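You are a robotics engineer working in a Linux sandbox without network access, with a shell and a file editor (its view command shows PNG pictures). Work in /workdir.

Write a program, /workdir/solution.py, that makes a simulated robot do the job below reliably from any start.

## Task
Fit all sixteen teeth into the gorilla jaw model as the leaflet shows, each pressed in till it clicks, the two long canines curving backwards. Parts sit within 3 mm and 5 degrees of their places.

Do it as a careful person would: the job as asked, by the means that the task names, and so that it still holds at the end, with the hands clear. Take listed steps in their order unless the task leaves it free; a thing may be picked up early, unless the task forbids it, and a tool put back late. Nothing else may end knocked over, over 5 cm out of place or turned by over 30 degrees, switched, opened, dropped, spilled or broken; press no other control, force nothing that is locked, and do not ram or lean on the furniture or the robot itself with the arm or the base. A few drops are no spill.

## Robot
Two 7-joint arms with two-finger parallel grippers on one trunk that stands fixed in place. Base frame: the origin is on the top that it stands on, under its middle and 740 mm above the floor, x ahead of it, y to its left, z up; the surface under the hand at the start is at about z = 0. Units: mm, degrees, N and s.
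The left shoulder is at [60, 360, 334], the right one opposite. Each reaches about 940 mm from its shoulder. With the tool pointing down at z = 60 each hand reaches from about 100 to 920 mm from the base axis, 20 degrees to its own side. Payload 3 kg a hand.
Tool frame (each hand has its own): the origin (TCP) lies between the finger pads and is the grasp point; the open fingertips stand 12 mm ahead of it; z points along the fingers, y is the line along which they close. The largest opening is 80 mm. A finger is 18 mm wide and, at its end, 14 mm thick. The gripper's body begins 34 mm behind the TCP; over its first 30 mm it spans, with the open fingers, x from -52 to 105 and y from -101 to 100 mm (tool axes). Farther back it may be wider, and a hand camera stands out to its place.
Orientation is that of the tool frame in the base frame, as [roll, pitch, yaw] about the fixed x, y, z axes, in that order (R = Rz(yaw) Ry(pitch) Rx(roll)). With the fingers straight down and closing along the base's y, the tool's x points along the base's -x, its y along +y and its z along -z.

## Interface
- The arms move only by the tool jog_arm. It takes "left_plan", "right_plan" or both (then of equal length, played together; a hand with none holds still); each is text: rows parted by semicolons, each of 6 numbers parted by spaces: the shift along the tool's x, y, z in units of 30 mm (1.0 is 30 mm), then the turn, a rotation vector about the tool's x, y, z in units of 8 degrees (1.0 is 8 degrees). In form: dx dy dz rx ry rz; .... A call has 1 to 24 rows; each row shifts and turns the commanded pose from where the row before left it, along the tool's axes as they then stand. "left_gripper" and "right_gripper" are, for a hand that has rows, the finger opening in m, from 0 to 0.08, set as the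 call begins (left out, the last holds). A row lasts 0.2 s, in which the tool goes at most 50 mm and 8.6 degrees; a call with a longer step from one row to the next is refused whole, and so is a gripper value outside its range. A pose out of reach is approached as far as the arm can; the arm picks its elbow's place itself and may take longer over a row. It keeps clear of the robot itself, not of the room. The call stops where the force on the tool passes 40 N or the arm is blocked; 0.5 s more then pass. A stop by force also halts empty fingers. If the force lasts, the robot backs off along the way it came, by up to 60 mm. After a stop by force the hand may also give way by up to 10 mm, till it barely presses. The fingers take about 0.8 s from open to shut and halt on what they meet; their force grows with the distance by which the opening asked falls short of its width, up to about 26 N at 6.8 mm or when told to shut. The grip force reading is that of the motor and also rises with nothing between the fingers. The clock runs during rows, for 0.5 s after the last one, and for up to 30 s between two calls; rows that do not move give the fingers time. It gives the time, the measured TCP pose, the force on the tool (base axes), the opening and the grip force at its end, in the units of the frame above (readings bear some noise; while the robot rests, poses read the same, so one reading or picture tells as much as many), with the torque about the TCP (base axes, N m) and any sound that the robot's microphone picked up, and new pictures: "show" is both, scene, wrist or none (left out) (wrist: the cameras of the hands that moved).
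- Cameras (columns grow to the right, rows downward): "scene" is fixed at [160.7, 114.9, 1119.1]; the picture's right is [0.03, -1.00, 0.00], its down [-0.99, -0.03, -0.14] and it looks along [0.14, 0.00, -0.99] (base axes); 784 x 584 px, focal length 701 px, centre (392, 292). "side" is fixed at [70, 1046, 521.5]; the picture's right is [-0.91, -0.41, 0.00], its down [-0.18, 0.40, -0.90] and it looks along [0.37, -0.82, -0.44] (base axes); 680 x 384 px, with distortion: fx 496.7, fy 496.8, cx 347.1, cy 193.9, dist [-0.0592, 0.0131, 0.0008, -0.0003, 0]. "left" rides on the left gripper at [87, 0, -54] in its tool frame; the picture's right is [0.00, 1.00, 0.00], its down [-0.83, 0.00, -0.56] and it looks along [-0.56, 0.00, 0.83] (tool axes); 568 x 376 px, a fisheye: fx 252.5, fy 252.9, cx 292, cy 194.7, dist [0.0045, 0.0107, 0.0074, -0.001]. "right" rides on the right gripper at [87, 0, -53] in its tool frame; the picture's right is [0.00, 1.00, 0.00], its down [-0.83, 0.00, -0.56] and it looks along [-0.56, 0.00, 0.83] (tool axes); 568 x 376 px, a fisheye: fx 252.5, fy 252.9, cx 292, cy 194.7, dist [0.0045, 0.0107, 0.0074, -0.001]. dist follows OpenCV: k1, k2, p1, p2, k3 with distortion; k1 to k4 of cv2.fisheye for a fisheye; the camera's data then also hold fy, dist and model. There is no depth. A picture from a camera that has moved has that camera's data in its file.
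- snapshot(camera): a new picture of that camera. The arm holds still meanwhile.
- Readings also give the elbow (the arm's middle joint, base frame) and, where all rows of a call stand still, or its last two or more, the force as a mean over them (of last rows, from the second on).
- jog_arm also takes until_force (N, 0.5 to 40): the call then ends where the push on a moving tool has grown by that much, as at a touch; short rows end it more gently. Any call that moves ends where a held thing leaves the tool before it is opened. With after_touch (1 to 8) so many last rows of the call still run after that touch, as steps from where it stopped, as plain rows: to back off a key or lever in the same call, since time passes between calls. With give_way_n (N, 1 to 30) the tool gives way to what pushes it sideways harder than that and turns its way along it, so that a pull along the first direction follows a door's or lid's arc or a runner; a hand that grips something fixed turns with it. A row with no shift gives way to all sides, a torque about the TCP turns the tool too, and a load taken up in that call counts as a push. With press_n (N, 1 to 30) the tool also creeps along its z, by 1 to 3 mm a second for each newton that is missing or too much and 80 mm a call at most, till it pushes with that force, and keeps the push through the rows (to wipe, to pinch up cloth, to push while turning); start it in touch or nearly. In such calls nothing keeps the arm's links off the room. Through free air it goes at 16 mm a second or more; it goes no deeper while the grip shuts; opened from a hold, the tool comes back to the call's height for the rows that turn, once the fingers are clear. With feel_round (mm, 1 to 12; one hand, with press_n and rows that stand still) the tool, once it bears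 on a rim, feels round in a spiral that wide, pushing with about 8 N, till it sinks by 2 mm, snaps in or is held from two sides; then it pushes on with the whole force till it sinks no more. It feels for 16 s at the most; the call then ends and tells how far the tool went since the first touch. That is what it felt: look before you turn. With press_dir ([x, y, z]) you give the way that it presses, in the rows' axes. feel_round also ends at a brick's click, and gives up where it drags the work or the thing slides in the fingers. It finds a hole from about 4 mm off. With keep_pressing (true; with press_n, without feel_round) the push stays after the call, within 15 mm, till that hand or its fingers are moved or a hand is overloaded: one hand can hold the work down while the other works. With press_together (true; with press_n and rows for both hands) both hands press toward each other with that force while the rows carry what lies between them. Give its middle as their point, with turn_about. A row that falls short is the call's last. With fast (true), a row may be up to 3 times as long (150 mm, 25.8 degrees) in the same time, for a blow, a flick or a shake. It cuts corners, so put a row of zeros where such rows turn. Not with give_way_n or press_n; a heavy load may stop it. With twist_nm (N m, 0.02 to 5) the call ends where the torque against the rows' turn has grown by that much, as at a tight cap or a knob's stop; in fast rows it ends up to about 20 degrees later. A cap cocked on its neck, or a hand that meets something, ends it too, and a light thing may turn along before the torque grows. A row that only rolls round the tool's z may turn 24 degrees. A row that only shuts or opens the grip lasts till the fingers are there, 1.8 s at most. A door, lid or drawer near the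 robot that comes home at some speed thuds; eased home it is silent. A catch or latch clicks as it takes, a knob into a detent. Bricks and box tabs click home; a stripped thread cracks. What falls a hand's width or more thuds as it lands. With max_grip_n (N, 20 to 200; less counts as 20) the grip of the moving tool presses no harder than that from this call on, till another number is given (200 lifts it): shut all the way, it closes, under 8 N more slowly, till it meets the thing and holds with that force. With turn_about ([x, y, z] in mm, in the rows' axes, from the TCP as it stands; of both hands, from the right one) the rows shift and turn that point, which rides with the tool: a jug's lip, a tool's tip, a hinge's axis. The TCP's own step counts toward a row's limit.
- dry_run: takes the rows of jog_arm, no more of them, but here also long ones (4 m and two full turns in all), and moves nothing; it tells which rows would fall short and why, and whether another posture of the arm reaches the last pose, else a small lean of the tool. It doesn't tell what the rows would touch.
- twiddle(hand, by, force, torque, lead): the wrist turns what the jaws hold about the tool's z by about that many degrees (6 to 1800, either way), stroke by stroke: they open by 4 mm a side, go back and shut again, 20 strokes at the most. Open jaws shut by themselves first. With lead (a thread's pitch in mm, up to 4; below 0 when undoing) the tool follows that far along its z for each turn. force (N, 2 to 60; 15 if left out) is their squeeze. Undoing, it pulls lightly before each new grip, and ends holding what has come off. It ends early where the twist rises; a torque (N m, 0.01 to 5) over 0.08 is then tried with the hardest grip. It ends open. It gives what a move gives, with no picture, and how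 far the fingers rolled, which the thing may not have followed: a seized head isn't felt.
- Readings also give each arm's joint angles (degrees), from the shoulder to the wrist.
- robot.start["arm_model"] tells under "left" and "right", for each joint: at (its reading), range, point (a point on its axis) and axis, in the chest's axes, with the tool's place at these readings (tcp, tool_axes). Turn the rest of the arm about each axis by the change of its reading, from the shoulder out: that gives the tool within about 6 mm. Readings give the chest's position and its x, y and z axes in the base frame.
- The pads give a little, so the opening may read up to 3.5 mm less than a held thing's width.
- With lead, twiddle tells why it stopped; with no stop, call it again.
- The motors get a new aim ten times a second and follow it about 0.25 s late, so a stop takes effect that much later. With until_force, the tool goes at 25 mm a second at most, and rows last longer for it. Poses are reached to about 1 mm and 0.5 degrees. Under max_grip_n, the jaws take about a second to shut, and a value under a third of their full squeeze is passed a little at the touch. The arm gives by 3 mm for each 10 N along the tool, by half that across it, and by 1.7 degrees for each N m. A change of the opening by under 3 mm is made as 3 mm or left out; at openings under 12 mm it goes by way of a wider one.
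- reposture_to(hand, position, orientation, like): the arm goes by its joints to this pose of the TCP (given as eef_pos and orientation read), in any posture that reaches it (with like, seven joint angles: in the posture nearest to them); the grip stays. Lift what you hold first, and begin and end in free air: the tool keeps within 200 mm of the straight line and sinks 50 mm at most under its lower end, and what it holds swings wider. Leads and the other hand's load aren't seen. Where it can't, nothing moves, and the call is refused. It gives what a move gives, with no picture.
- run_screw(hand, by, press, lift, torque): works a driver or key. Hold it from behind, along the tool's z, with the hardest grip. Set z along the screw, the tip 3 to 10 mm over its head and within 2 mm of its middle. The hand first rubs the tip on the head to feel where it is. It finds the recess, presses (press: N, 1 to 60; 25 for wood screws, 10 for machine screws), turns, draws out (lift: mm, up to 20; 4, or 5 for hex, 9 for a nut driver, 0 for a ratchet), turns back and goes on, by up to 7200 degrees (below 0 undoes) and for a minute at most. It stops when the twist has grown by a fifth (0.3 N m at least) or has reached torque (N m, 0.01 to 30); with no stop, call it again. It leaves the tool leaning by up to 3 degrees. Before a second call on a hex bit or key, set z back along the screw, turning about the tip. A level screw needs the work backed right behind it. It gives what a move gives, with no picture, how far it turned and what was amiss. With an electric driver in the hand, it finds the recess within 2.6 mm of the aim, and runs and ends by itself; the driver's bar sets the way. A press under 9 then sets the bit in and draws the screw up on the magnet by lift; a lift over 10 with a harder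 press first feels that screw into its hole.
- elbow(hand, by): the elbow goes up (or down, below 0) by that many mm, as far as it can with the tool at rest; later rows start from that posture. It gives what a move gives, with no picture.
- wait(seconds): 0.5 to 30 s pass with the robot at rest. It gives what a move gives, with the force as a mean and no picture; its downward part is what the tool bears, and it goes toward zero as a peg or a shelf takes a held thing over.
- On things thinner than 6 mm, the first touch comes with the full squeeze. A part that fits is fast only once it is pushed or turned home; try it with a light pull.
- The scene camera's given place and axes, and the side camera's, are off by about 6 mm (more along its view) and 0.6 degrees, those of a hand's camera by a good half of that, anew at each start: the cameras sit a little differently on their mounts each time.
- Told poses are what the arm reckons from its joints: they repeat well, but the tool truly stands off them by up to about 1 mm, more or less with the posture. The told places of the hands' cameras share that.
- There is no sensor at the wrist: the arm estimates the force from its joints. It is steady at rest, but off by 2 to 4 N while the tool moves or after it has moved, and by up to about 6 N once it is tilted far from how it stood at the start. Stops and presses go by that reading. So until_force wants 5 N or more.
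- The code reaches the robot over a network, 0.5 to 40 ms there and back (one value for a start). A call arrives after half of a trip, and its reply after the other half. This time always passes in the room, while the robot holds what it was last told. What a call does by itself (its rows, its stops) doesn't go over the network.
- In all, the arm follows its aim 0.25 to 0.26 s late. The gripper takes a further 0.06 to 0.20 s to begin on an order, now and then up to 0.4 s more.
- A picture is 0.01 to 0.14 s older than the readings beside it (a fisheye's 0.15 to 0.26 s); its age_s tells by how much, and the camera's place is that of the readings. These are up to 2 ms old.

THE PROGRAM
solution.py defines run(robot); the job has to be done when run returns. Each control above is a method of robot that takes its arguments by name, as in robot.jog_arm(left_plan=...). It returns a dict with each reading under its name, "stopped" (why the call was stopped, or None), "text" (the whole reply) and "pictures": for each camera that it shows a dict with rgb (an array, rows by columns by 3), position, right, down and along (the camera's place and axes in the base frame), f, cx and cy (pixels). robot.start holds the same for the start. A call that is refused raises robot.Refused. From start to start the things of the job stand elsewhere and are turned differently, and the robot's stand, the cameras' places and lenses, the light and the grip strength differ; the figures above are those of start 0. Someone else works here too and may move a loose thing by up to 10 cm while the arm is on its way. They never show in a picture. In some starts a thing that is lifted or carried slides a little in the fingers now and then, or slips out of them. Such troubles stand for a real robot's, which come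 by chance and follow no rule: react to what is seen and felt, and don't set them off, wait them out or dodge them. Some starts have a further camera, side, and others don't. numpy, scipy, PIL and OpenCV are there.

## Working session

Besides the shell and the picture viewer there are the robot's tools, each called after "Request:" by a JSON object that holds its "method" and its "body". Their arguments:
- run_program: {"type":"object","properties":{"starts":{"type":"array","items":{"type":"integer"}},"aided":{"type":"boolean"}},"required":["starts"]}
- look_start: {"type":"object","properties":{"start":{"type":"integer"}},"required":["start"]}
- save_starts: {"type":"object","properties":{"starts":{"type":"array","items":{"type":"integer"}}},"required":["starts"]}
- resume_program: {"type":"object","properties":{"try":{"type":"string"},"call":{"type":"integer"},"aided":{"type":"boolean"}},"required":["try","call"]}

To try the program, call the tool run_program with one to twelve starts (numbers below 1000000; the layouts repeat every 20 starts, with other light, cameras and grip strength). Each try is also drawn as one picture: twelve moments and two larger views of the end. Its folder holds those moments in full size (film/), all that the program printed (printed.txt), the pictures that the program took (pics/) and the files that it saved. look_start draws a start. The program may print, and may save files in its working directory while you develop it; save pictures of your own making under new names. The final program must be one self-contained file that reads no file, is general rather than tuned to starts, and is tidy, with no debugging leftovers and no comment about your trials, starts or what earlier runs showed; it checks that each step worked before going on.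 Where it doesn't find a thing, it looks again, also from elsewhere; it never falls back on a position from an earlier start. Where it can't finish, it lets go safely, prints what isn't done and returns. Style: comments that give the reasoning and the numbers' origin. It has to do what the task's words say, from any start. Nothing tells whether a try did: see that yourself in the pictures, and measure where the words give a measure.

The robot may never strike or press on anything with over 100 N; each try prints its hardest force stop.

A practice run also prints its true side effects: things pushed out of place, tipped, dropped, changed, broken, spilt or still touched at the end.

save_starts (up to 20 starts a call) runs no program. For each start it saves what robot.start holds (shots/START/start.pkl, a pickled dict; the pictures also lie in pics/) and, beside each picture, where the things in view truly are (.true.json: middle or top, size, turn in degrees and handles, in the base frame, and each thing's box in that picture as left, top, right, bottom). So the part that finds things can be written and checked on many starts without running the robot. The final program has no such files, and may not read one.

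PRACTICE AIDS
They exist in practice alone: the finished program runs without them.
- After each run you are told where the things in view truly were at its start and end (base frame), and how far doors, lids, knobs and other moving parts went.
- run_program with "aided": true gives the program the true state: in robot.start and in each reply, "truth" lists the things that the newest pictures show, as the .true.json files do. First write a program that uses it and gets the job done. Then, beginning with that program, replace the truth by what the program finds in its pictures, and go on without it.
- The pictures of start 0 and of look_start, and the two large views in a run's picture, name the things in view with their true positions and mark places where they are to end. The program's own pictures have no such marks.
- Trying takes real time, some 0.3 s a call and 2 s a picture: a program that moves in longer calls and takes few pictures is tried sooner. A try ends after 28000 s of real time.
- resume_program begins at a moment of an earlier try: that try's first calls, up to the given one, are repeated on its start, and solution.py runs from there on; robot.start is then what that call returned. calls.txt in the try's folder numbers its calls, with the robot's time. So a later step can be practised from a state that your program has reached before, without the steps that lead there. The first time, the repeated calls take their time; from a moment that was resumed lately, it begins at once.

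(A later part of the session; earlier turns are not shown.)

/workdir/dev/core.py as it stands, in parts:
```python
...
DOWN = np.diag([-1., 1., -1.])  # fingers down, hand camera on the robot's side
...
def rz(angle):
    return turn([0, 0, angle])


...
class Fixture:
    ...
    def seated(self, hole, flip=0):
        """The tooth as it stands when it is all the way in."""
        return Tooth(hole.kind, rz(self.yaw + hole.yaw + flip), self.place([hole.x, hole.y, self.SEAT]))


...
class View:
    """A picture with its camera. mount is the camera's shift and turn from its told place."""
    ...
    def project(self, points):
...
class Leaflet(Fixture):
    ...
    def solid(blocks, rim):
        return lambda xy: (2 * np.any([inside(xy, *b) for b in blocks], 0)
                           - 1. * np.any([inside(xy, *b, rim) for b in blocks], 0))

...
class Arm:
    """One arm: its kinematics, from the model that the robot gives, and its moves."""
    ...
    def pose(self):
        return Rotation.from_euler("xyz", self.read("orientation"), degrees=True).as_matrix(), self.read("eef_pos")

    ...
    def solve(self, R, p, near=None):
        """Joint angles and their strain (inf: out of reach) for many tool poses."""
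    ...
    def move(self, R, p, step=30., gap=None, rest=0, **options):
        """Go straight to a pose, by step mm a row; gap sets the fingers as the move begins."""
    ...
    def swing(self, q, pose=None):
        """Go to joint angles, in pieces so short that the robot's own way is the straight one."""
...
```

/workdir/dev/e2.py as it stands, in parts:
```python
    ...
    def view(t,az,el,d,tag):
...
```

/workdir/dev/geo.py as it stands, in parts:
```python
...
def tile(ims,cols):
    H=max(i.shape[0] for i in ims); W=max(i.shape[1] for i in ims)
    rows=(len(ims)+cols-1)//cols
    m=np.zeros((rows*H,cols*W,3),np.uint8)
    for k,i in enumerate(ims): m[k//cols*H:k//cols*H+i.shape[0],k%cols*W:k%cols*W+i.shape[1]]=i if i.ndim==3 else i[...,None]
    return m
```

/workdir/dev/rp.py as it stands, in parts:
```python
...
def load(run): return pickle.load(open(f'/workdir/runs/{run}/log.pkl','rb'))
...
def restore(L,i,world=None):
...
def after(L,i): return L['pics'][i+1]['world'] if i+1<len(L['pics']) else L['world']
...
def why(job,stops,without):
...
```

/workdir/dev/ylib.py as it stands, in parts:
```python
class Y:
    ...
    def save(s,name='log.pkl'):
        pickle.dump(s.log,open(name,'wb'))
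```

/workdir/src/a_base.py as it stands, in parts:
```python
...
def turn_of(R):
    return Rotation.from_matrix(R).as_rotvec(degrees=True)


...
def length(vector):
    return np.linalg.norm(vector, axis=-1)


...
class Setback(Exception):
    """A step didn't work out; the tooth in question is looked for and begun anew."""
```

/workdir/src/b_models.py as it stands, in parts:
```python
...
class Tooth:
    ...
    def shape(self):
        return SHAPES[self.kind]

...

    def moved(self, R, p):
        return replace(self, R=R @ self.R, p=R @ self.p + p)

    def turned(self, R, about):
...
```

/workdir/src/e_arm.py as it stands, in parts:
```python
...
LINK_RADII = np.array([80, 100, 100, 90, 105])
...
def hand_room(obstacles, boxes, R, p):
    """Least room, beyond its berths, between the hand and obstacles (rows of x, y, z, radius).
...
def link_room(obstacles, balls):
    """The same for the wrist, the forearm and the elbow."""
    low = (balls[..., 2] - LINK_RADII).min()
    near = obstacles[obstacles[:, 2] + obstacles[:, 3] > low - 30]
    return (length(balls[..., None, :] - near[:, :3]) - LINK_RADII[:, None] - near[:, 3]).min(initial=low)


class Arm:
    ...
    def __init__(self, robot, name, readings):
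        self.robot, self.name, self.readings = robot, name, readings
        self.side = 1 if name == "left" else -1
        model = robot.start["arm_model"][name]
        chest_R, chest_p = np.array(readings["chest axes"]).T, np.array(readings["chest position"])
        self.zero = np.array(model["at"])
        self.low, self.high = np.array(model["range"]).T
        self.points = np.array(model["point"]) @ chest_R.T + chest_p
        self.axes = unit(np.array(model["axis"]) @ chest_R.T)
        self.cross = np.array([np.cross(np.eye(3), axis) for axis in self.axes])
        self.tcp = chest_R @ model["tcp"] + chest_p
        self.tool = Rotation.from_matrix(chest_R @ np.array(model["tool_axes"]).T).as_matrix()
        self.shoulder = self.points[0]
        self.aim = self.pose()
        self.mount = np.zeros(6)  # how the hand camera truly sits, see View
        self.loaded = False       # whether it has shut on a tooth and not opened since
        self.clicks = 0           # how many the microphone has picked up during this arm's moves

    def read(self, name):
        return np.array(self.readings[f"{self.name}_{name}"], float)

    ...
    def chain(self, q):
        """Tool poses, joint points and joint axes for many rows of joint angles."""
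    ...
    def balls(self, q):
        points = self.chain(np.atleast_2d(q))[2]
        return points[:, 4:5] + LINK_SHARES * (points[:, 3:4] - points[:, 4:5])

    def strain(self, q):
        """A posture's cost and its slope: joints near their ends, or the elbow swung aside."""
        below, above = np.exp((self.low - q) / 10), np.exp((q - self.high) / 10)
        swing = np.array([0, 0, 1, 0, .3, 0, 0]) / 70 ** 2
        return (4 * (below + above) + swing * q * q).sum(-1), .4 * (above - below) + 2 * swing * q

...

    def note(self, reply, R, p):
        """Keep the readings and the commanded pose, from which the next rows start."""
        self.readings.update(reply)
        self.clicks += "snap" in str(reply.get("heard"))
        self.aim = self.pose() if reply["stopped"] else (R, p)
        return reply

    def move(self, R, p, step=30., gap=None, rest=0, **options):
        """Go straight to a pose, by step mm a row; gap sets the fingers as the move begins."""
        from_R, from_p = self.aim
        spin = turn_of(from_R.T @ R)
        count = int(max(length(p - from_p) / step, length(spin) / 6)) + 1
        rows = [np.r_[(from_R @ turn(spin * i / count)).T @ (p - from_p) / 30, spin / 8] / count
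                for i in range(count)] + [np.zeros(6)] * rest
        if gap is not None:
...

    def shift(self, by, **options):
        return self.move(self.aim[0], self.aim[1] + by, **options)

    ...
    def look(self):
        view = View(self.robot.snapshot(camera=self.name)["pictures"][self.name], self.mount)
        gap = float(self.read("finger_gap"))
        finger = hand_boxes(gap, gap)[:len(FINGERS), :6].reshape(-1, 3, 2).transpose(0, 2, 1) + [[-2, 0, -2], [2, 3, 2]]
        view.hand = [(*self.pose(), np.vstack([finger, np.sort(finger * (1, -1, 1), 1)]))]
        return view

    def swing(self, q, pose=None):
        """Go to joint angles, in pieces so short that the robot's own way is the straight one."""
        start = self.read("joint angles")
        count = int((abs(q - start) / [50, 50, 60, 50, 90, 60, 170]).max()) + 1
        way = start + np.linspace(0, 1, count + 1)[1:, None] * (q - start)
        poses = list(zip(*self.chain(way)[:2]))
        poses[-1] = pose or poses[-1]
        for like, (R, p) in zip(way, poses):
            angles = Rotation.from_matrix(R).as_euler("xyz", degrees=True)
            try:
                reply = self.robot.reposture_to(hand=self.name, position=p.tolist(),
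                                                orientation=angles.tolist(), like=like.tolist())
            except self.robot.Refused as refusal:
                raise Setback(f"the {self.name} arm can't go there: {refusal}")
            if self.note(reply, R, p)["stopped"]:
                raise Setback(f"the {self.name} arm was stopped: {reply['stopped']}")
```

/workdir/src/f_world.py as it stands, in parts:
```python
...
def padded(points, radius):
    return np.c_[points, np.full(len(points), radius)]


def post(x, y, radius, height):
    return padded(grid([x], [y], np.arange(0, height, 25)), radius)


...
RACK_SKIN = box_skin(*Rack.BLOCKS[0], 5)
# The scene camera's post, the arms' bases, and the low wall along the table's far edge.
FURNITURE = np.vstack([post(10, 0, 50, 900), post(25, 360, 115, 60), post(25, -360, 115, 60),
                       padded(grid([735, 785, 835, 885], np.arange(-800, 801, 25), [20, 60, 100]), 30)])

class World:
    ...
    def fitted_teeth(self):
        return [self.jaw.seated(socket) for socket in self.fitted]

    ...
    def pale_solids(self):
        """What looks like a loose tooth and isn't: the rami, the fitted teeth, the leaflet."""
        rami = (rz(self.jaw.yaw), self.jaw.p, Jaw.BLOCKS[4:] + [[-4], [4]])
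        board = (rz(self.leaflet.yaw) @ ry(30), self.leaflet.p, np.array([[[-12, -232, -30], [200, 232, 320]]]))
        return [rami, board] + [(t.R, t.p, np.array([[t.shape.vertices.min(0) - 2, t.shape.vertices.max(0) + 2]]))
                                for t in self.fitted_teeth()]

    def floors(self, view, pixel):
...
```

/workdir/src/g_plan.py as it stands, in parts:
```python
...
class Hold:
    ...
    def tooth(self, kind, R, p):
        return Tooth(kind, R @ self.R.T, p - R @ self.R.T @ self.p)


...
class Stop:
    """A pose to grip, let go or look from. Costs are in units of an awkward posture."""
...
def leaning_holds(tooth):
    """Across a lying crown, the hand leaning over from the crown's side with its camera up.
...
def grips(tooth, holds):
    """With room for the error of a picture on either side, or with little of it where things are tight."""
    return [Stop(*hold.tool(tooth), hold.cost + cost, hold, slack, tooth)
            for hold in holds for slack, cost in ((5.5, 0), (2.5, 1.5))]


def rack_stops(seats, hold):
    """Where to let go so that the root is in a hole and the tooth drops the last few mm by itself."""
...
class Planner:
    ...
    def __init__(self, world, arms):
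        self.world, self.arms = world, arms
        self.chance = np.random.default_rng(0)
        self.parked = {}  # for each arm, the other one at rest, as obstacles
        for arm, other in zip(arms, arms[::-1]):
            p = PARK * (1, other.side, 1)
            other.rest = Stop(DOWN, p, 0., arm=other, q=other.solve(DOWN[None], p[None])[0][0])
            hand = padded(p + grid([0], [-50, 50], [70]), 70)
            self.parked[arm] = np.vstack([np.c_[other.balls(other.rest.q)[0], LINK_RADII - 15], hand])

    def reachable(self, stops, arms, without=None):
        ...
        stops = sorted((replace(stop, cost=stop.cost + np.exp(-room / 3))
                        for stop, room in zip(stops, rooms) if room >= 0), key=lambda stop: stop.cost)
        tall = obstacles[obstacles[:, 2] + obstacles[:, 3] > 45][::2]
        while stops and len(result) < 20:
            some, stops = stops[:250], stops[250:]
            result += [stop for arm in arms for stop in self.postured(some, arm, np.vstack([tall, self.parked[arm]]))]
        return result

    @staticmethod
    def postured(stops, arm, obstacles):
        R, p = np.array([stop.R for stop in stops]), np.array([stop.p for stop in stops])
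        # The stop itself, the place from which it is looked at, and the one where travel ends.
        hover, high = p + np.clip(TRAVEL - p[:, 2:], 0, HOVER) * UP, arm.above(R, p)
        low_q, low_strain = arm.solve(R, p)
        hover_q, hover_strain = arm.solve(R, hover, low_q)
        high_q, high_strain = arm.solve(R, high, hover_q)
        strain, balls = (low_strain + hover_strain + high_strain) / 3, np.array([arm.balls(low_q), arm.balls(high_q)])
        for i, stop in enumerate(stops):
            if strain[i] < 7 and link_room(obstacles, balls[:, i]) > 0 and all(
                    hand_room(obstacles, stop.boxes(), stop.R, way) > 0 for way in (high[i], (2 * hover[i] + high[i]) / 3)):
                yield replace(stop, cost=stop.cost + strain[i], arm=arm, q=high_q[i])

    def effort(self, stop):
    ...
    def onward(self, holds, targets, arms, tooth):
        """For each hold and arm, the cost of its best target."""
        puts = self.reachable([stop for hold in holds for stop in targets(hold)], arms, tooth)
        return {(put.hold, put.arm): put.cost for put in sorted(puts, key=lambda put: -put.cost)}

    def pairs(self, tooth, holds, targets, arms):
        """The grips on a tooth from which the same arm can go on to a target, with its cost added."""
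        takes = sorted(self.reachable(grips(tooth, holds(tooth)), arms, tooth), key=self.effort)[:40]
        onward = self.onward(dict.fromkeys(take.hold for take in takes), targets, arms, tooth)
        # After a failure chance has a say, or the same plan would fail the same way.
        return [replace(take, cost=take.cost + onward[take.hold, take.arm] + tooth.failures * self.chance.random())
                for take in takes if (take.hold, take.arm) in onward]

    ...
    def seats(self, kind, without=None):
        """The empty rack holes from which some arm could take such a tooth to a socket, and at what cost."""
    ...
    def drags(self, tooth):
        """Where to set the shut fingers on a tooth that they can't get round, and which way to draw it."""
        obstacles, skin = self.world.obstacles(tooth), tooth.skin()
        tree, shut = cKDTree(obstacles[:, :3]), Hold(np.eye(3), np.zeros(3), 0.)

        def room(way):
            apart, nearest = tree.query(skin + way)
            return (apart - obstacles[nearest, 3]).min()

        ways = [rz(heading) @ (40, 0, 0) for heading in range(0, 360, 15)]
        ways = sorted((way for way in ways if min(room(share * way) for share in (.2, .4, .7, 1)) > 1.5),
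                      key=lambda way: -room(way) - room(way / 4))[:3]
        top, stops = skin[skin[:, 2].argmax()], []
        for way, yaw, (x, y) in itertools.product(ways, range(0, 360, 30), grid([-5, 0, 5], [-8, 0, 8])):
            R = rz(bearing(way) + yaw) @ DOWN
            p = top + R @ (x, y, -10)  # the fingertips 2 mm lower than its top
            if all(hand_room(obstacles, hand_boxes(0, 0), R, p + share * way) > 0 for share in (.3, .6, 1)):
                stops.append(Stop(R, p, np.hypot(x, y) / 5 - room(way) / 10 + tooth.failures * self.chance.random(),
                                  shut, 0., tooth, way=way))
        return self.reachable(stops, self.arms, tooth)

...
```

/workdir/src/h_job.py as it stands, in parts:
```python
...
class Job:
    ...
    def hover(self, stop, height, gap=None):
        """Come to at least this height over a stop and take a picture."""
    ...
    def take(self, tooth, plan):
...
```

Request:
{"method": "resume_program", "body": {"try": "009_start0", "call": 311}}

```text
start 0: the program ran to its end; ended at 598 s after 40 calls; force stops 0; side effects: none; picture: runs/010_start0/film.png
truly, at the start (base frame, mm): gorilla jaw model middle [263.0, 138.0, 47.0], turned 99.0 degrees; molar tooth middle [323.0, 343.0, 11.0], turned 59.0 degrees; incisor tooth middle [472.0, 367.0, 7.0], turned 156.0 degrees; canine tooth middle [468.0, 590.0, 11.0], turned 41.0 degrees; premolar tooth middle [476.0, 393.0, 10.0], turned 3.0 degrees; molar tooth middle [302.0, 430.0, 12.0], turned 6.0 degrees; incisor tooth middle [530.0, 376.0, 9.0], turned 90.0 degrees; molar tooth middle [339.0, 498.0, 12.0], turned -173.0 degrees; premolar tooth middle [511.0, 264.0, 10.0], turned 136.0 degrees; molar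 tooth middle [335.0, -188.0, 11.0], turned -134.0 degrees; premolar tooth middle [277.0, -150.0, 10.0], turned 123.0 degrees; incisor tooth middle [319.0, -27.0, 7.0], turned 150.0 degrees; molar tooth middle [524.0, -125.0, 11.0], turned -16.0 degrees; premolar tooth middle [515.0, -202.0, 10.0], turned -57.0 degrees; canine tooth middle [455.0, 91.0, 11.0], turned 175.0 degrees; molar tooth middle [533.0, 44.0, 11.0], turned 162.0 degrees
truly, at the end (base frame, mm): gorilla jaw model middle [262.0, 138.0, 47.0], turned 99.0 degrees; molar tooth middle [323.0, 343.0, 11.0], turned 59.0 degrees; incisor tooth middle [472.0, 367.0, 7.0], turned 156.0 degrees; canine tooth middle [468.0, 590.0, 11.0], turned 41.0 degrees; premolar tooth middle [476.0, 393.0, 10.0], turned 3.0 degrees; molar tooth middle [735.0, -346.0, 12.0], turned 87.0 degrees; incisor tooth middle [530.0, 376.0, 9.0], turned 90.0 degrees; molar tooth middle [219.0, 81.0, 52.0], turned 101.0 degrees; premolar tooth middle [511.0, 264.0, 10.0], turned 136.0 degrees; molar tooth middle [204.0, -50.0, 11.0], turned 70.0 degrees; premolar tooth middle [277.0, -150.0, 10.0], turned 123.0 degrees; incisor tooth middle [319.0, -27.0, 7.0], turned 150.0 degrees; molar tooth middle [279.0, 90.0, 52.0], turned 99.0 degrees; premolar tooth middle [515.0, -202.0, 10.0], turned -57.0 degrees; canine tooth middle [455.0, 91.0, 11.0], turned 175.0 degrees; molar tooth middle [249.0, 86.0, 52.0], turned 101.0 degrees
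left [-37. -24.  -2. 143.  -1.  60. -38.] [ 17. 333. 657.]
park (380, 620, 330) ok [ 18. 333. 657.]
(450, 300, 145) ['ok', 'ok'] [ 217. -103.  460.]
(380, 330, 145) ['ok', 'ok'] [192. -93. 468.]
(319, 337, 145) ['REF way there;[70. 47.  0. 76. -0. 57. -0.]', 'REF way there;[ 70.  47.   0.  76.  -0.  57. -90.]'] [ 219. -212.  578.]
(250, 250, 145) ['REF way there;[ 73.  29.   0. 107.  -0.  44.   3.]', 'REF way there;[ 73.  29.   0. 107.  -0.  44. -87.]'] [ 219. -212.  578.]
(300, 420, 145) ['noik', 'noik'] [ 219. -212.  578.]
park (250, 800, 330) ok [ 65. 379. 660.]
(450, 300, 145) ['ok', 'ok'] [ 217. -103.  460.]
(380, 330, 145) ['ok', 'ok'] [191. -93. 469.]
(319, 337, 145) ['REF way there;[70. 47.  0. 76. -0. 57. -0.]', 'REF way there;[ 70.  47.   0.  76.  -0.  57. -90.]'] [ 219. -211.  577.]
(250, 250, 145) ['ok', 'ok'] [ 124. -144.  571.]
(300, 420, 145) ['noik', 'noik'] [ 220. -212.  578.]
```

```bash
cd /workdir && cat > dev/t1.py <<'E'
exec(open('/workdir/dev/rp.py').read().split("if __name__")[0])
L=load('009_start0')
job,arm,v=restore(L,50,after(L,50)); w,P=job.world,job.planner
print([(r.p,r.yaw,[(h.kind[0],h.x,h.y,h.yaw) for h in r.holes]) for r in w.racks], w.leaflet.p, w.leaflet.yaw)
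t0=time.time(); seats=P.seats('molar'); print('seats',time.time()-t0,[(r.seated(h).p,f,round(c,1)) for r,h,f,c in seats])
for t in w.teeth:
    if t.kind!='molar': continue
    print(t.middle,t.tilt,t.R[2])
    hs=list(leaning_holds(t))
    print('  take',why(job,grips(t,hs),t))
    for h in hs[::2]: print('  put',round(h.width,1),why(job,list(rack_stops(seats,h)),t) if list(rack_stops(seats,h)) else None)
E
python dev/t1.py
```

```text
[(array([400.1, 383.1,   0.6]), np.float64(78.5437662981825), [('i', np.float64(-75.0), np.float64(-26.0), 0), ('m', np.float64(-75.0), np.float64(26.0), 90), ('p', np.float64(-25.0), np.float64(-26.0), 0), ('c', np.float64(-25.0), np.float64(26.0), 90), ('i', np.float64(25.0), np.float64(-26.0), 0), ('m', np.float64(25.0), np.float64(26.0), 0), ('p', np.float64(75.0), np.float64(-26.0), 0), ('m', np.float64(75.0), np.float64(26.0), 0)]), (array([ 406.5, -120.4,   -0.1]), np.float64(94.73442068445918), [('p', np.float64(-75.0), np.float64(-26.0), 90), ('m', np.float64(-75.0), np.float64(26.0), 90), ('m', np.float64(-25.0), np.float64(-26.0), 90), ('i', np.float64(-25.0), np.float64(26.0), 90), ('c', np.float64(25.0), np.float64(-26.0), 90), ('p', np.float64(25.0), np.float64(26.0), 90), ('i', np.float64(75.0), np.float64(-26.0), 90), ('m', np.float64(75.0), np.float64(26.0), 90)])] [611.7 202.3   0. ] 0
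seats 0.9278175830841064 []
[319.1 337.1  13.4] 74.76642730285893 [ 1.  -0.   0.3]
  take n=14 room=0 (max -2.5)
  put 29.0 None
  put 29.0 None
  put 29.0 None
  put 29.0 None
[ 743.5 -242.6   13.5] 65.25552806722717 [0.9 0.  0.4]
  take n=14 room=0 (max -34.0)
  put 29.0 None
  put 29.0 None
  put 29.0 None
  put 29.0 None
[200.  -60.   13.4] 72.87405887825902 [1.  0.  0.3]
  take n=14 room=14 (max 20.0) | l: ik 14 high 14 strain 14 link 0 park 0 | r: ik 0 high 0 strain 0 link 0 park 0
  put 29.1 None
  put 29.1 None
  put 29.1 None
  put 29.1 None
```

```bash
cd /workdir && ls shots | head -30; python - <<'E'
import cv2,glob,json,sys
sys.path.insert(0,'dev')
import numpy as np
fs=sorted(glob.glob('shots/*/pics/*side.png'))
print(len(fs))
ims=[]
for f in fs:
    j=json.load(open(f[:-4]+'.json')); print(f.split('/')[1],np.round(j['position']), end='; ')
E
```

```text
0
1
10
11
12
13
14
15
16
17
18
19
2
3
4
5
6
7
8
9
20
0 [  70. 1046.  522.]; 1 [ -25. -880.  571.]; 10 [628. 910. 493.]; 11 [ 165. -783.  452.]; 12 [ 582. -834.  336.]; 13 [ 394. 1124.  684.]; 14 [ 277. -914.  560.]; 15 [-12. 943. 366.]; 16 [ 74. 805. 545.]; 17 [305. 836. 502.]; 18 [  19. -826.  352.]; 19 [685. 829. 443.]; 2 [238. 931. 399.]; 3 [  80. -682.  537.]; 4 [146. 975. 482.]; 5 [ 64. 931. 528.]; 6 [ -64. 1269.  679.]; 7 [ 723. -807.  410.]; 8 [ 93. 989. 444.]; 9 [ 114. -758.  550.]; 
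```

View /workdir/runs/010_start0/film.png

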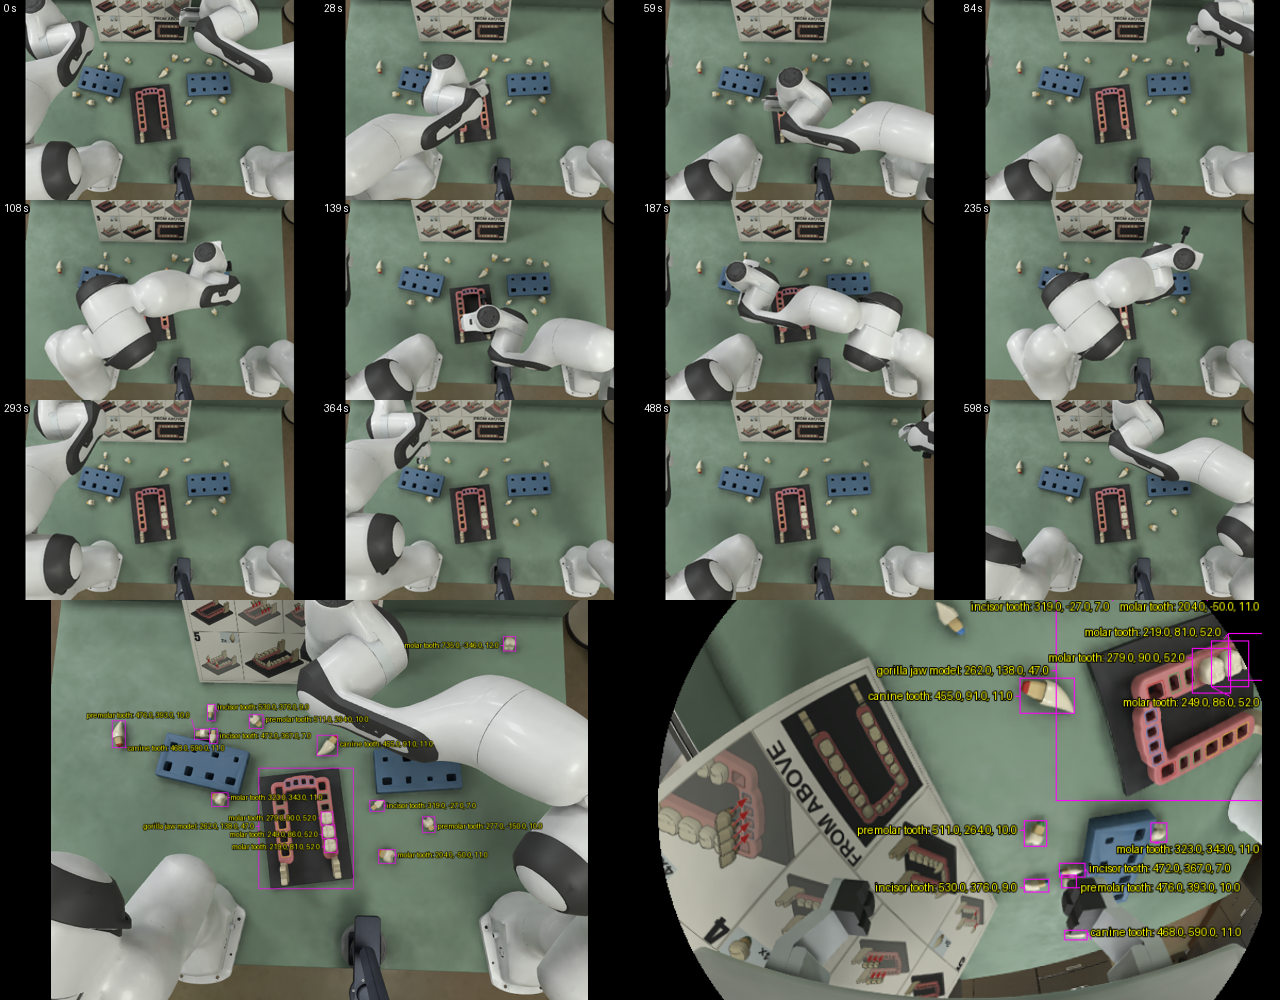

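```bash
cd /workdir && cat > dev/t2.py <<'E'
exec(open('/workdir/dev/rp.py').read().split("if __name__")[0])
import json
ims=[]
for s in (7,10,12,19):
    d=pickle.load(open(f'shots/{s}/start.pkl','rb')); p=d['pictures']['side']; v=View(p)
    im=cv2.resize(v.rgb,None,fx=1,fy=1)
    for z in range(0,900,50):
        for u in v.project(np.array([[10,0,z]],float)): cv2.circle(im,(int(u[0]),int(u[1])),1,(255,0,255),-1)
    ims.append(im); print(s,np.round(d['pictures']['scene']['position']))
geo.save('v/o.png',geo.tile(ims,2))
E
python dev/t2.py
```

```text
7 [ -12.   48. 1086.]
10 [ 116.   28. 1079.]
12 [   7.  112. 1091.]
19 [  44.   -6. 1096.]
```

View /workdir/v/o.png

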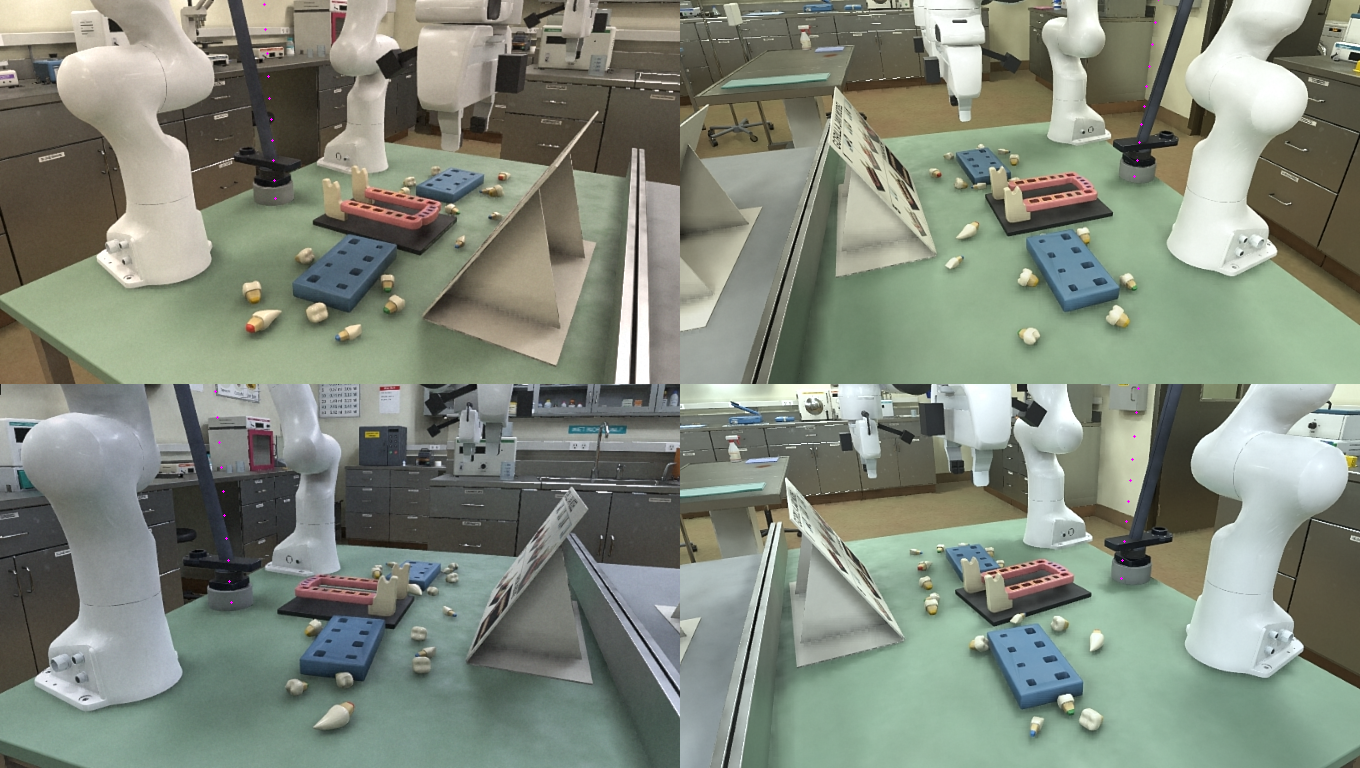

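```bash
cd /workdir && cat dev/core.py > solution.py && cat >> solution.py <<'E'

def run(robot):
    np.set_printoptions(precision=0, suppress=True, linewidth=200)
    rd = dict(robot.start)
    L, A = [Arm(robot, n, rd) for n in ("left", "right")]
    def go(arm, R, p):
        q, s = arm.solve(R[None], p[None])
        if not np.isfinite(s[0]): return 'noik'
        try: arm.swing(q[0], (R, p)); return 'ok'
        except Setback as e: return 'REF'
    R = rz(70) @ DOWN
    def dry(p):
        d = A.aim[0].T @ (np.array(p, float) - A.aim[1]) / 30
        return robot.dry_run(right_plan=' '.join(f'{v:.3f}' for v in d) + ' 0 0 0')['text'][:300]
    print(go(A, R, np.array([380., 330, 145])))
    for p in ((319, 337, 145), (250, 250, 145), (200, 180, 145)):
        print(p, dry(p))
    for p in ((360, 332, 145), (340, 335, 145), (319, 337, 145), (300, 337, 145), (250, 300, 145), (250, 250, 145), (225, 215, 145), (204, 179, 145), (180, 150, 145), (150, 100, 145)):
        r = go(A, R, np.array(p, float))
        if r == 'REF':
            rep = A.move(R, np.array(p, float)); r += f" jog {rep['stopped']} {A.pose()[1]} {rep['text'][:0]}"
        print(p, r, A.read('joint angles'))
E
```

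```text
(no output)
```

Request:
{"method": "resume_program", "body": {"try": "009_start0", "call": 311}}

```text
start 0: the program ran to its end; ended at 554 s after 19 calls; force stops 0; side effects: none; picture: runs/011_start0/film.png
truly, at the start (base frame, mm): gorilla jaw model middle [263.0, 138.0, 47.0], turned 99.0 degrees; molar tooth middle [323.0, 343.0, 11.0], turned 59.0 degrees; incisor tooth middle [472.0, 367.0, 7.0], turned 156.0 degrees; canine tooth middle [468.0, 590.0, 11.0], turned 41.0 degrees; premolar tooth middle [476.0, 393.0, 10.0], turned 3.0 degrees; molar tooth middle [302.0, 430.0, 12.0], turned 6.0 degrees; incisor tooth middle [530.0, 376.0, 9.0], turned 90.0 degrees; molar tooth middle [339.0, 498.0, 12.0], turned -173.0 degrees; premolar tooth middle [511.0, 264.0, 10.0], turned 136.0 degrees; molar tooth middle [335.0, -188.0, 11.0], turned -134.0 degrees; premolar tooth middle [277.0, -150.0, 10.0], turned 123.0 degrees; incisor tooth middle [319.0, -27.0, 7.0], turned 150.0 degrees; molar tooth middle [524.0, -125.0, 11.0], turned -16.0 degrees; premolar tooth middle [515.0, -202.0, 10.0], turned -57.0 degrees; canine tooth middle [455.0, 91.0, 11.0], turned 175.0 degrees; molar tooth middle [533.0, 44.0, 11.0], turned 162.0 degrees
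truly, at the end (base frame, mm): gorilla jaw model middle [262.0, 138.0, 47.0], turned 99.0 degrees; molar tooth middle [323.0, 343.0, 11.0], turned 59.0 degrees; incisor tooth middle [472.0, 367.0, 7.0], turned 156.0 degrees; canine tooth middle [468.0, 590.0, 11.0], turned 41.0 degrees; premolar tooth middle [476.0, 393.0, 10.0], turned 3.0 degrees; molar tooth middle [735.0, -346.0, 12.0], turned 87.0 degrees; incisor tooth middle [530.0, 376.0, 9.0], turned 90.0 degrees; molar tooth middle [219.0, 81.0, 52.0], turned 101.0 degrees; premolar tooth middle [511.0, 264.0, 10.0], turned 136.0 degrees; molar tooth middle [204.0, -50.0, 11.0], turned 70.0 degrees; premolar tooth middle [277.0, -150.0, 10.0], turned 123.0 degrees; incisor tooth middle [319.0, -27.0, 7.0], turned 150.0 degrees; molar tooth middle [279.0, 90.0, 52.0], turned 99.0 degrees; premolar tooth middle [515.0, -202.0, 10.0], turned -57.0 degrees; canine tooth middle [455.0, 91.0, 11.0], turned 175.0 degrees; molar tooth middle [249.0, 86.0, 52.0], turned 101.0 degrees
ok
(319, 337, 145) every row is in reach
(250, 250, 145) every row is in reach
(200, 180, 145) every row is in reach
(360, 332, 145) ok [65. 49.  2. 71. -1. 59. -3.]
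(340, 335, 145) ok [67. 48.  2. 73. -2. 58. -1.]
(319, 337, 145) REF jog None [319. 337. 145.]  [ 54.  50.  23.  75. -20.  59.   9.]
(300, 337, 145) REF jog None [300. 337. 144.]  [ 42.  55.  42.  76. -38.  63.  19.]
(250, 300, 145) REF jog None [250. 299. 145.]  [ 30.  55.  58.  91. -51.  63.  31.]
(250, 250, 145) REF jog None [250. 250. 144.]  [ 22.  49.  60. 104. -50.  58.  32.]
(225, 215, 145) ok [ 74.  23.   0. 117.  -0.  40.   4.]
(204, 179, 145) ok [ 74.  18.   1. 126.  -0.  36.   5.]
(180, 150, 145) ok [ 75.  13.   2. 133.  -1.  34.   7.]
(150, 100, 145) ok [ 76.   6.   3. 144.  -1.  30.   9.]
```

```bash
cd /workdir && awk '/^== /{n++} n==67||n==69' runs/009_start0/log.txt | cut -c1-200 | grep -v reposture | head -40; python dev/rp.py 009_start0 67,69,72,201 2 1.2
```

```text
== drag premolar mid=[475.3 388.4  10.6] tilt=78 head=-86 floor=0.0 trust=0.82 fail=0 t=1246 cpu=559
   [456] jog_arm right p=[328.3  98.6 143.9] F=[ 2.3  0.  -1.3] gap=29.8 heard=None stop=None
   [460] jog_arm left p=[472.2 387.5  81.5] F=[-1.1  0.2 -0.3] gap=79.7 heard=None stop=None
   [461] pic 67 left
   [462] jog_arm left p=[474.9 387.6  81.4] F=[-1.   0.4 -1. ] gap=0.0 heard=None stop=None
   [463] jog_arm left p=[475.4 387.5  33.2] F=[-0.9  0.3  0.4] gap=0.0 heard=None stop=stopped in row 2 (left hand): the force on the tool changed by as much as was asked; the commanded pose now lies 
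   [464] jog_arm left p=[495.4 422.6  28.7] F=[-1.1  0.3 -0.2] gap=0.0 heard=None stop=None
!! SETBACK look_at the left arm didn't get there: None
   [468] pic 68 left
== drag premolar mid=[475.9 393.5  10.5] tilt=78 head=-87 floor=0.0 trust=1.60 fail=0 t=1282 cpu=572
   [472] jog_arm left p=[492.1 396.4 145. ] F=[ 0.1 -0.5  0.6] gap=79.7 heard=None stop=None
   [474] jog_arm left p=[475.8 393.7  81.3] F=[-0.8 -1.   0.2] gap=79.7 heard=None stop=None
   [475] pic 70 left
   [476] jog_arm left p=[476.7 393.5  81.3] F=[-0.9 -1.1  0.1] gap=0.0 heard=None stop=None
   [477] jog_arm left p=[476.8 393.1  33.1] F=[-1.7 -0.3  1.3] gap=0.0 heard=None stop=stopped in row 2 (left hand): the force on the tool changed by as much as was asked; the commanded pose now lies 
   [478] jog_arm left p=[504.8 422.   36.5] F=[-0.2 -0.4  1. ] gap=0.0 heard=None stop=None
!! SETBACK look_at the left arm didn't get there: None
   [482] pic 71 left
```

View /workdir/v/o.png

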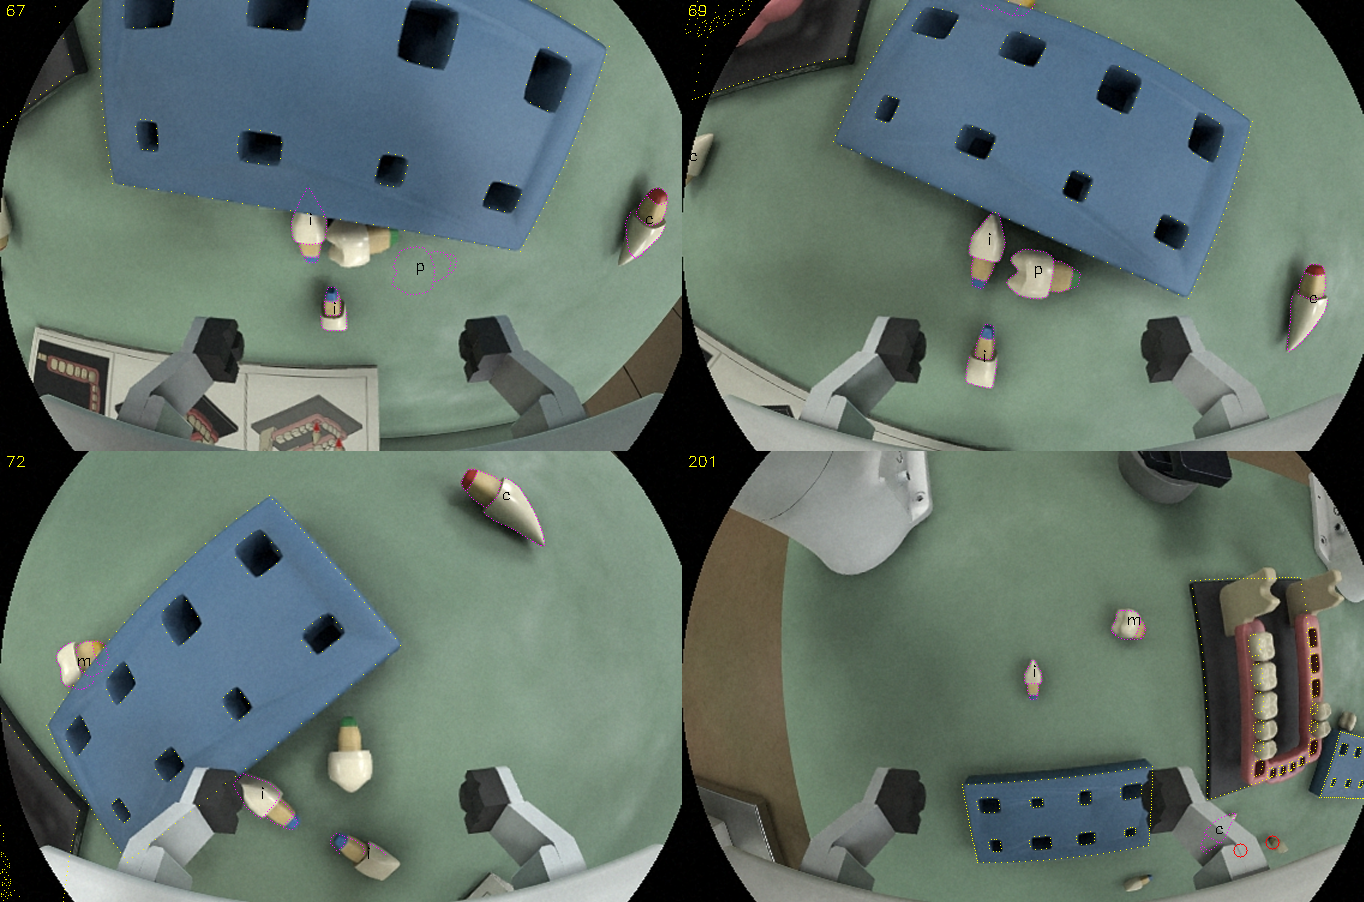

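```bash
cd /workdir && python - <<'E'
import re
def sub(path, old, new, n=1):
    s=open(path).read(); assert s.count(old)>=1, (path, old[:60]); 
    if n==1: assert s.count(old)==1, (path, old[:60], s.count(old))
    open(path,'w').write(s.replace(old,new))
A='src/e_arm.py'
sub(A,'''        self.loaded = False       # whether it has shut on a tooth and not opened since
''','''        self.load = None          # the stop at which it shut on a tooth, till it opens again
''')
sub(A,'''    def note(self, reply, R, p):
        """Keep the readings and the commanded pose, from which the next rows start."""
        self.readings.update(reply)
        self.clicks += "snap" in str(reply.get("heard"))
        self.aim = self.pose() if reply["stopped"] else (R, p)
        return reply
''','''    def note(self, reply, R, p):
        """Keep the readings and the commanded pose, from which the next rows start."""
        self.readings.update(reply)
        self.clicks += "snap" in str(reply.get("heard"))
        self.aim = self.pose() if reply["stopped"] else (R, p)
        return reply

    def confirm(self, reply):
        """A move through free air has to end where it was meant to."""
        (R, p), (aim_R, aim_p) = self.pose(), self.aim
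        if reply["stopped"] or length(p - aim_p) > 4 or length(turn_of(R.T @ aim_R)) > 3:
            self.aim = R, p
            raise Setback(f"the {self.name} arm didn't get to its aim")
''')
sub(A,'''    def shift(self, by, **options):''','''    def reach(self, R, p, **options):
        self.confirm(self.move(R, p, **options))

    def shift(self, by, **options):''')
sub(A,'''        self.loaded = False

    def holding(self):
        return self.loaded and self.read("finger_gap") > 8  # an incisor, the thinnest, reads 14
''','''        self.load = None

    def holding(self):
        return self.load is not None and self.read("finger_gap") > 8  # an incisor, the thinnest, reads 14
''')
sub(A,'''        view.hand = [(*self.pose(), np.vstack([finger, np.sort(finger * (1, -1, 1), 1)]))]
        return view
''','''        view.hand = [(*self.pose(), np.vstack([finger, np.sort(finger * (1, -1, 1), 1)]))]
        if self.holding():
            view.hand.append(self.load.hold.tooth(self.load.tooth.kind, *self.pose()).solid(1))
        return view
''')
s=open(A).read(); i=s.index('    def swing(')
s=s[:i]+'''    def swing(self, q, pose=None):
        """Go to joint angles, in pieces so short that the robot's own way is the straight one."""
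        start = self.read("joint angles")
        count = 4 * (int((abs(q - start) / [50, 50, 60, 50, 90, 60, 170]).max()) + 1)
        way = start + np.linspace(0, 1, count + 1)[1:, None] * (q - start)
        poses = list(zip(*self.chain(way)[:2]))
        poses[-1] = pose or poses[-1]
        for last in range(3, count, 4):
            R, p = poses[last]
            angles = Rotation.from_matrix(R).as_euler("xyz", degrees=True)
            try:
                self.confirm(self.note(self.robot.reposture_to(
                    hand=self.name, position=p.tolist(), orientation=angles.tolist(), like=way[last].tolist()), R, p))
            except self.robot.Refused:  # too near the robot itself; led by rows, the arm swings its elbow aside
                for R, p in poses[last - 3:last + 1]:
                    self.reach(R, p)


'''
open(A,'w').write(s)

B='src/b_models.py'
sub(B,'''    def moved(self, R, p):
        return replace(self, R=R @ self.R, p=R @ self.p + p)
''','''    def solid(self, margin):
        """A pose and, in its frame, a box round the crown and one round the root."""
        vertices = self.shape.vertices
        parts = vertices[vertices[:, 2] >= 0], vertices[vertices[:, 2] < 0]
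        boxes = np.array([[part.min(0) - margin, part.max(0) + margin] for part in parts])
        boxes[1, 1, 2] = 0
        return self.R, self.p, boxes

    def moved(self, R, p):
        return replace(self, R=R @ self.R, p=R @ self.p + p)
''')

F='src/f_world.py'
sub(F,'''# The scene camera's post, the arms' bases, and the low wall along the table's far edge.
FURNITURE = np.vstack([post(10, 0, 50, 900), post(25, 360, 115, 60), post(25, -360, 115, 60),
''','''# The scene camera's foot and its rod, which leans back; the arms' bases; the low wall along the table's far edge.
FURNITURE = np.vstack([post(10, 0, 65, 110), padded(np.linspace((10, 0, 100), (-90, 0, 900), 33), 25),
                       post(25, 360, 115, 60), post(25, -360, 115, 60),
''')
sub(F,'''        return [rami, board] + [(t.R, t.p, np.array([[t.shape.vertices.min(0) - 2, t.shape.vertices.max(0) + 2]]))
                                for t in self.fitted_teeth()]
''','''        return [rami, board] + [tooth.solid(2) for tooth in self.fitted_teeth()]
''')

G='src/g_plan.py'
sub(G,'''        self.chance = np.random.default_rng(0)
''','''        self.chance, self.whim = np.random.default_rng(0), np.zeros(13)
        self.doubt = 0  # how many setbacks there have been in a row
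''')
sub(G,'''            self.parked[arm] = np.vstack([np.c_[other.balls(other.rest.q)[0], LINK_RADII - 15], hand])
''','''            column = post(*other.shoulder[:2], 90, 600)
            self.parked[arm] = np.vstack([np.c_[other.balls(other.rest.q)[0], LINK_RADII - 15], hand, column,
                                          np.r_[other.shoulder, 125]])

    def rethink(self):
        """After a setback chance has a say in the costs, or the same plan would fail the same way."""
        self.doubt, self.whim = self.doubt + 1, self.chance.normal(size=13)
''')
sub(G,'''    @staticmethod
    def postured(stops, arm, obstacles):
''','''    def postured(self, stops, arm, obstacles):
''')
sub(G,'''            if strain[i] < 7 and link_room(obstacles, balls[:, i]) > 0 and all(
                    hand_room(obstacles, stop.boxes(), stop.R, way) > 0 for way in (high[i], (2 * hover[i] + high[i]) / 3)):
                yield replace(stop, cost=stop.cost + strain[i], arm=arm, q=high_q[i])
''','''            room = link_room(obstacles, balls[:, i]) if strain[i] < 7 else 0
            if room > 0 and all(hand_room(obstacles, stop.boxes(), stop.R, way) > 0
                                for way in (high[i], (2 * hover[i] + high[i]) / 3)):
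                whim = min(self.doubt, 4) / 2 * np.sin(self.whim @ np.r_[stop.R.ravel(), stop.p / 100, arm.side])
                yield replace(stop, cost=stop.cost + strain[i] + 1.5 * np.exp(-room / 30) + whim, arm=arm, q=high_q[i])
''')
sub(G,'''        # After a failure chance has a say, or the same plan would fail the same way.
        return [replace(take, cost=take.cost + onward[take.hold, take.arm] + tooth.failures * self.chance.random())
''','''        return [replace(take, cost=take.cost + onward[take.hold, take.arm])
''')
sub(G,'''                stops.append(Stop(R, p, np.hypot(x, y) / 5 - room(way) / 10 + tooth.failures * self.chance.random(),
                                  shut, 0., tooth, way=way))
''','''                stops.append(Stop(R, p, np.hypot(x, y) / 5 - room(way) / 10, shut, 0., tooth, way=way))
''')
E
grep -n "checked\|loaded" src/*.py
```

```text
src/a_base.py:12:grip and every insertion is aimed from a fresh picture and checked afterwards;
src/h_job.py:22:            self.checked(arm, arm.move(R, high))
src/h_job.py:25:    def checked(arm, reply):
src/h_job.py:48:        self.checked(stop.arm, stop.arm.move(stop.R, p, gap=gap, rest=3))  # rest: the picture is a little old
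src/h_job.py:66:            self.checked(arm, arm.move(DOWN, np.r_[arm.aim[1][:2], 380.]))
src/h_job.py:200:        self.checked(arm, arm.move(stop.R, np.r_[stop.p[:2], arm.aim[1][2]], gap=stop.gap, rest=4))
src/h_job.py:206:        self.checked(arm, arm.move(stop.R, stop.p, until_force=TOUCH))
src/h_job.py:210:        arm.loaded = True
src/h_job.py:237:                self.checked(arm, arm.move(stop.R, np.r_[stop.p[:2], arm.aim[1][2]]))
src/h_job.py:298:        self.checked(arm, arm.move(stop.R, stop.p + HOVER * UP))
src/h_job.py:353:            elif arm.loaded:
```

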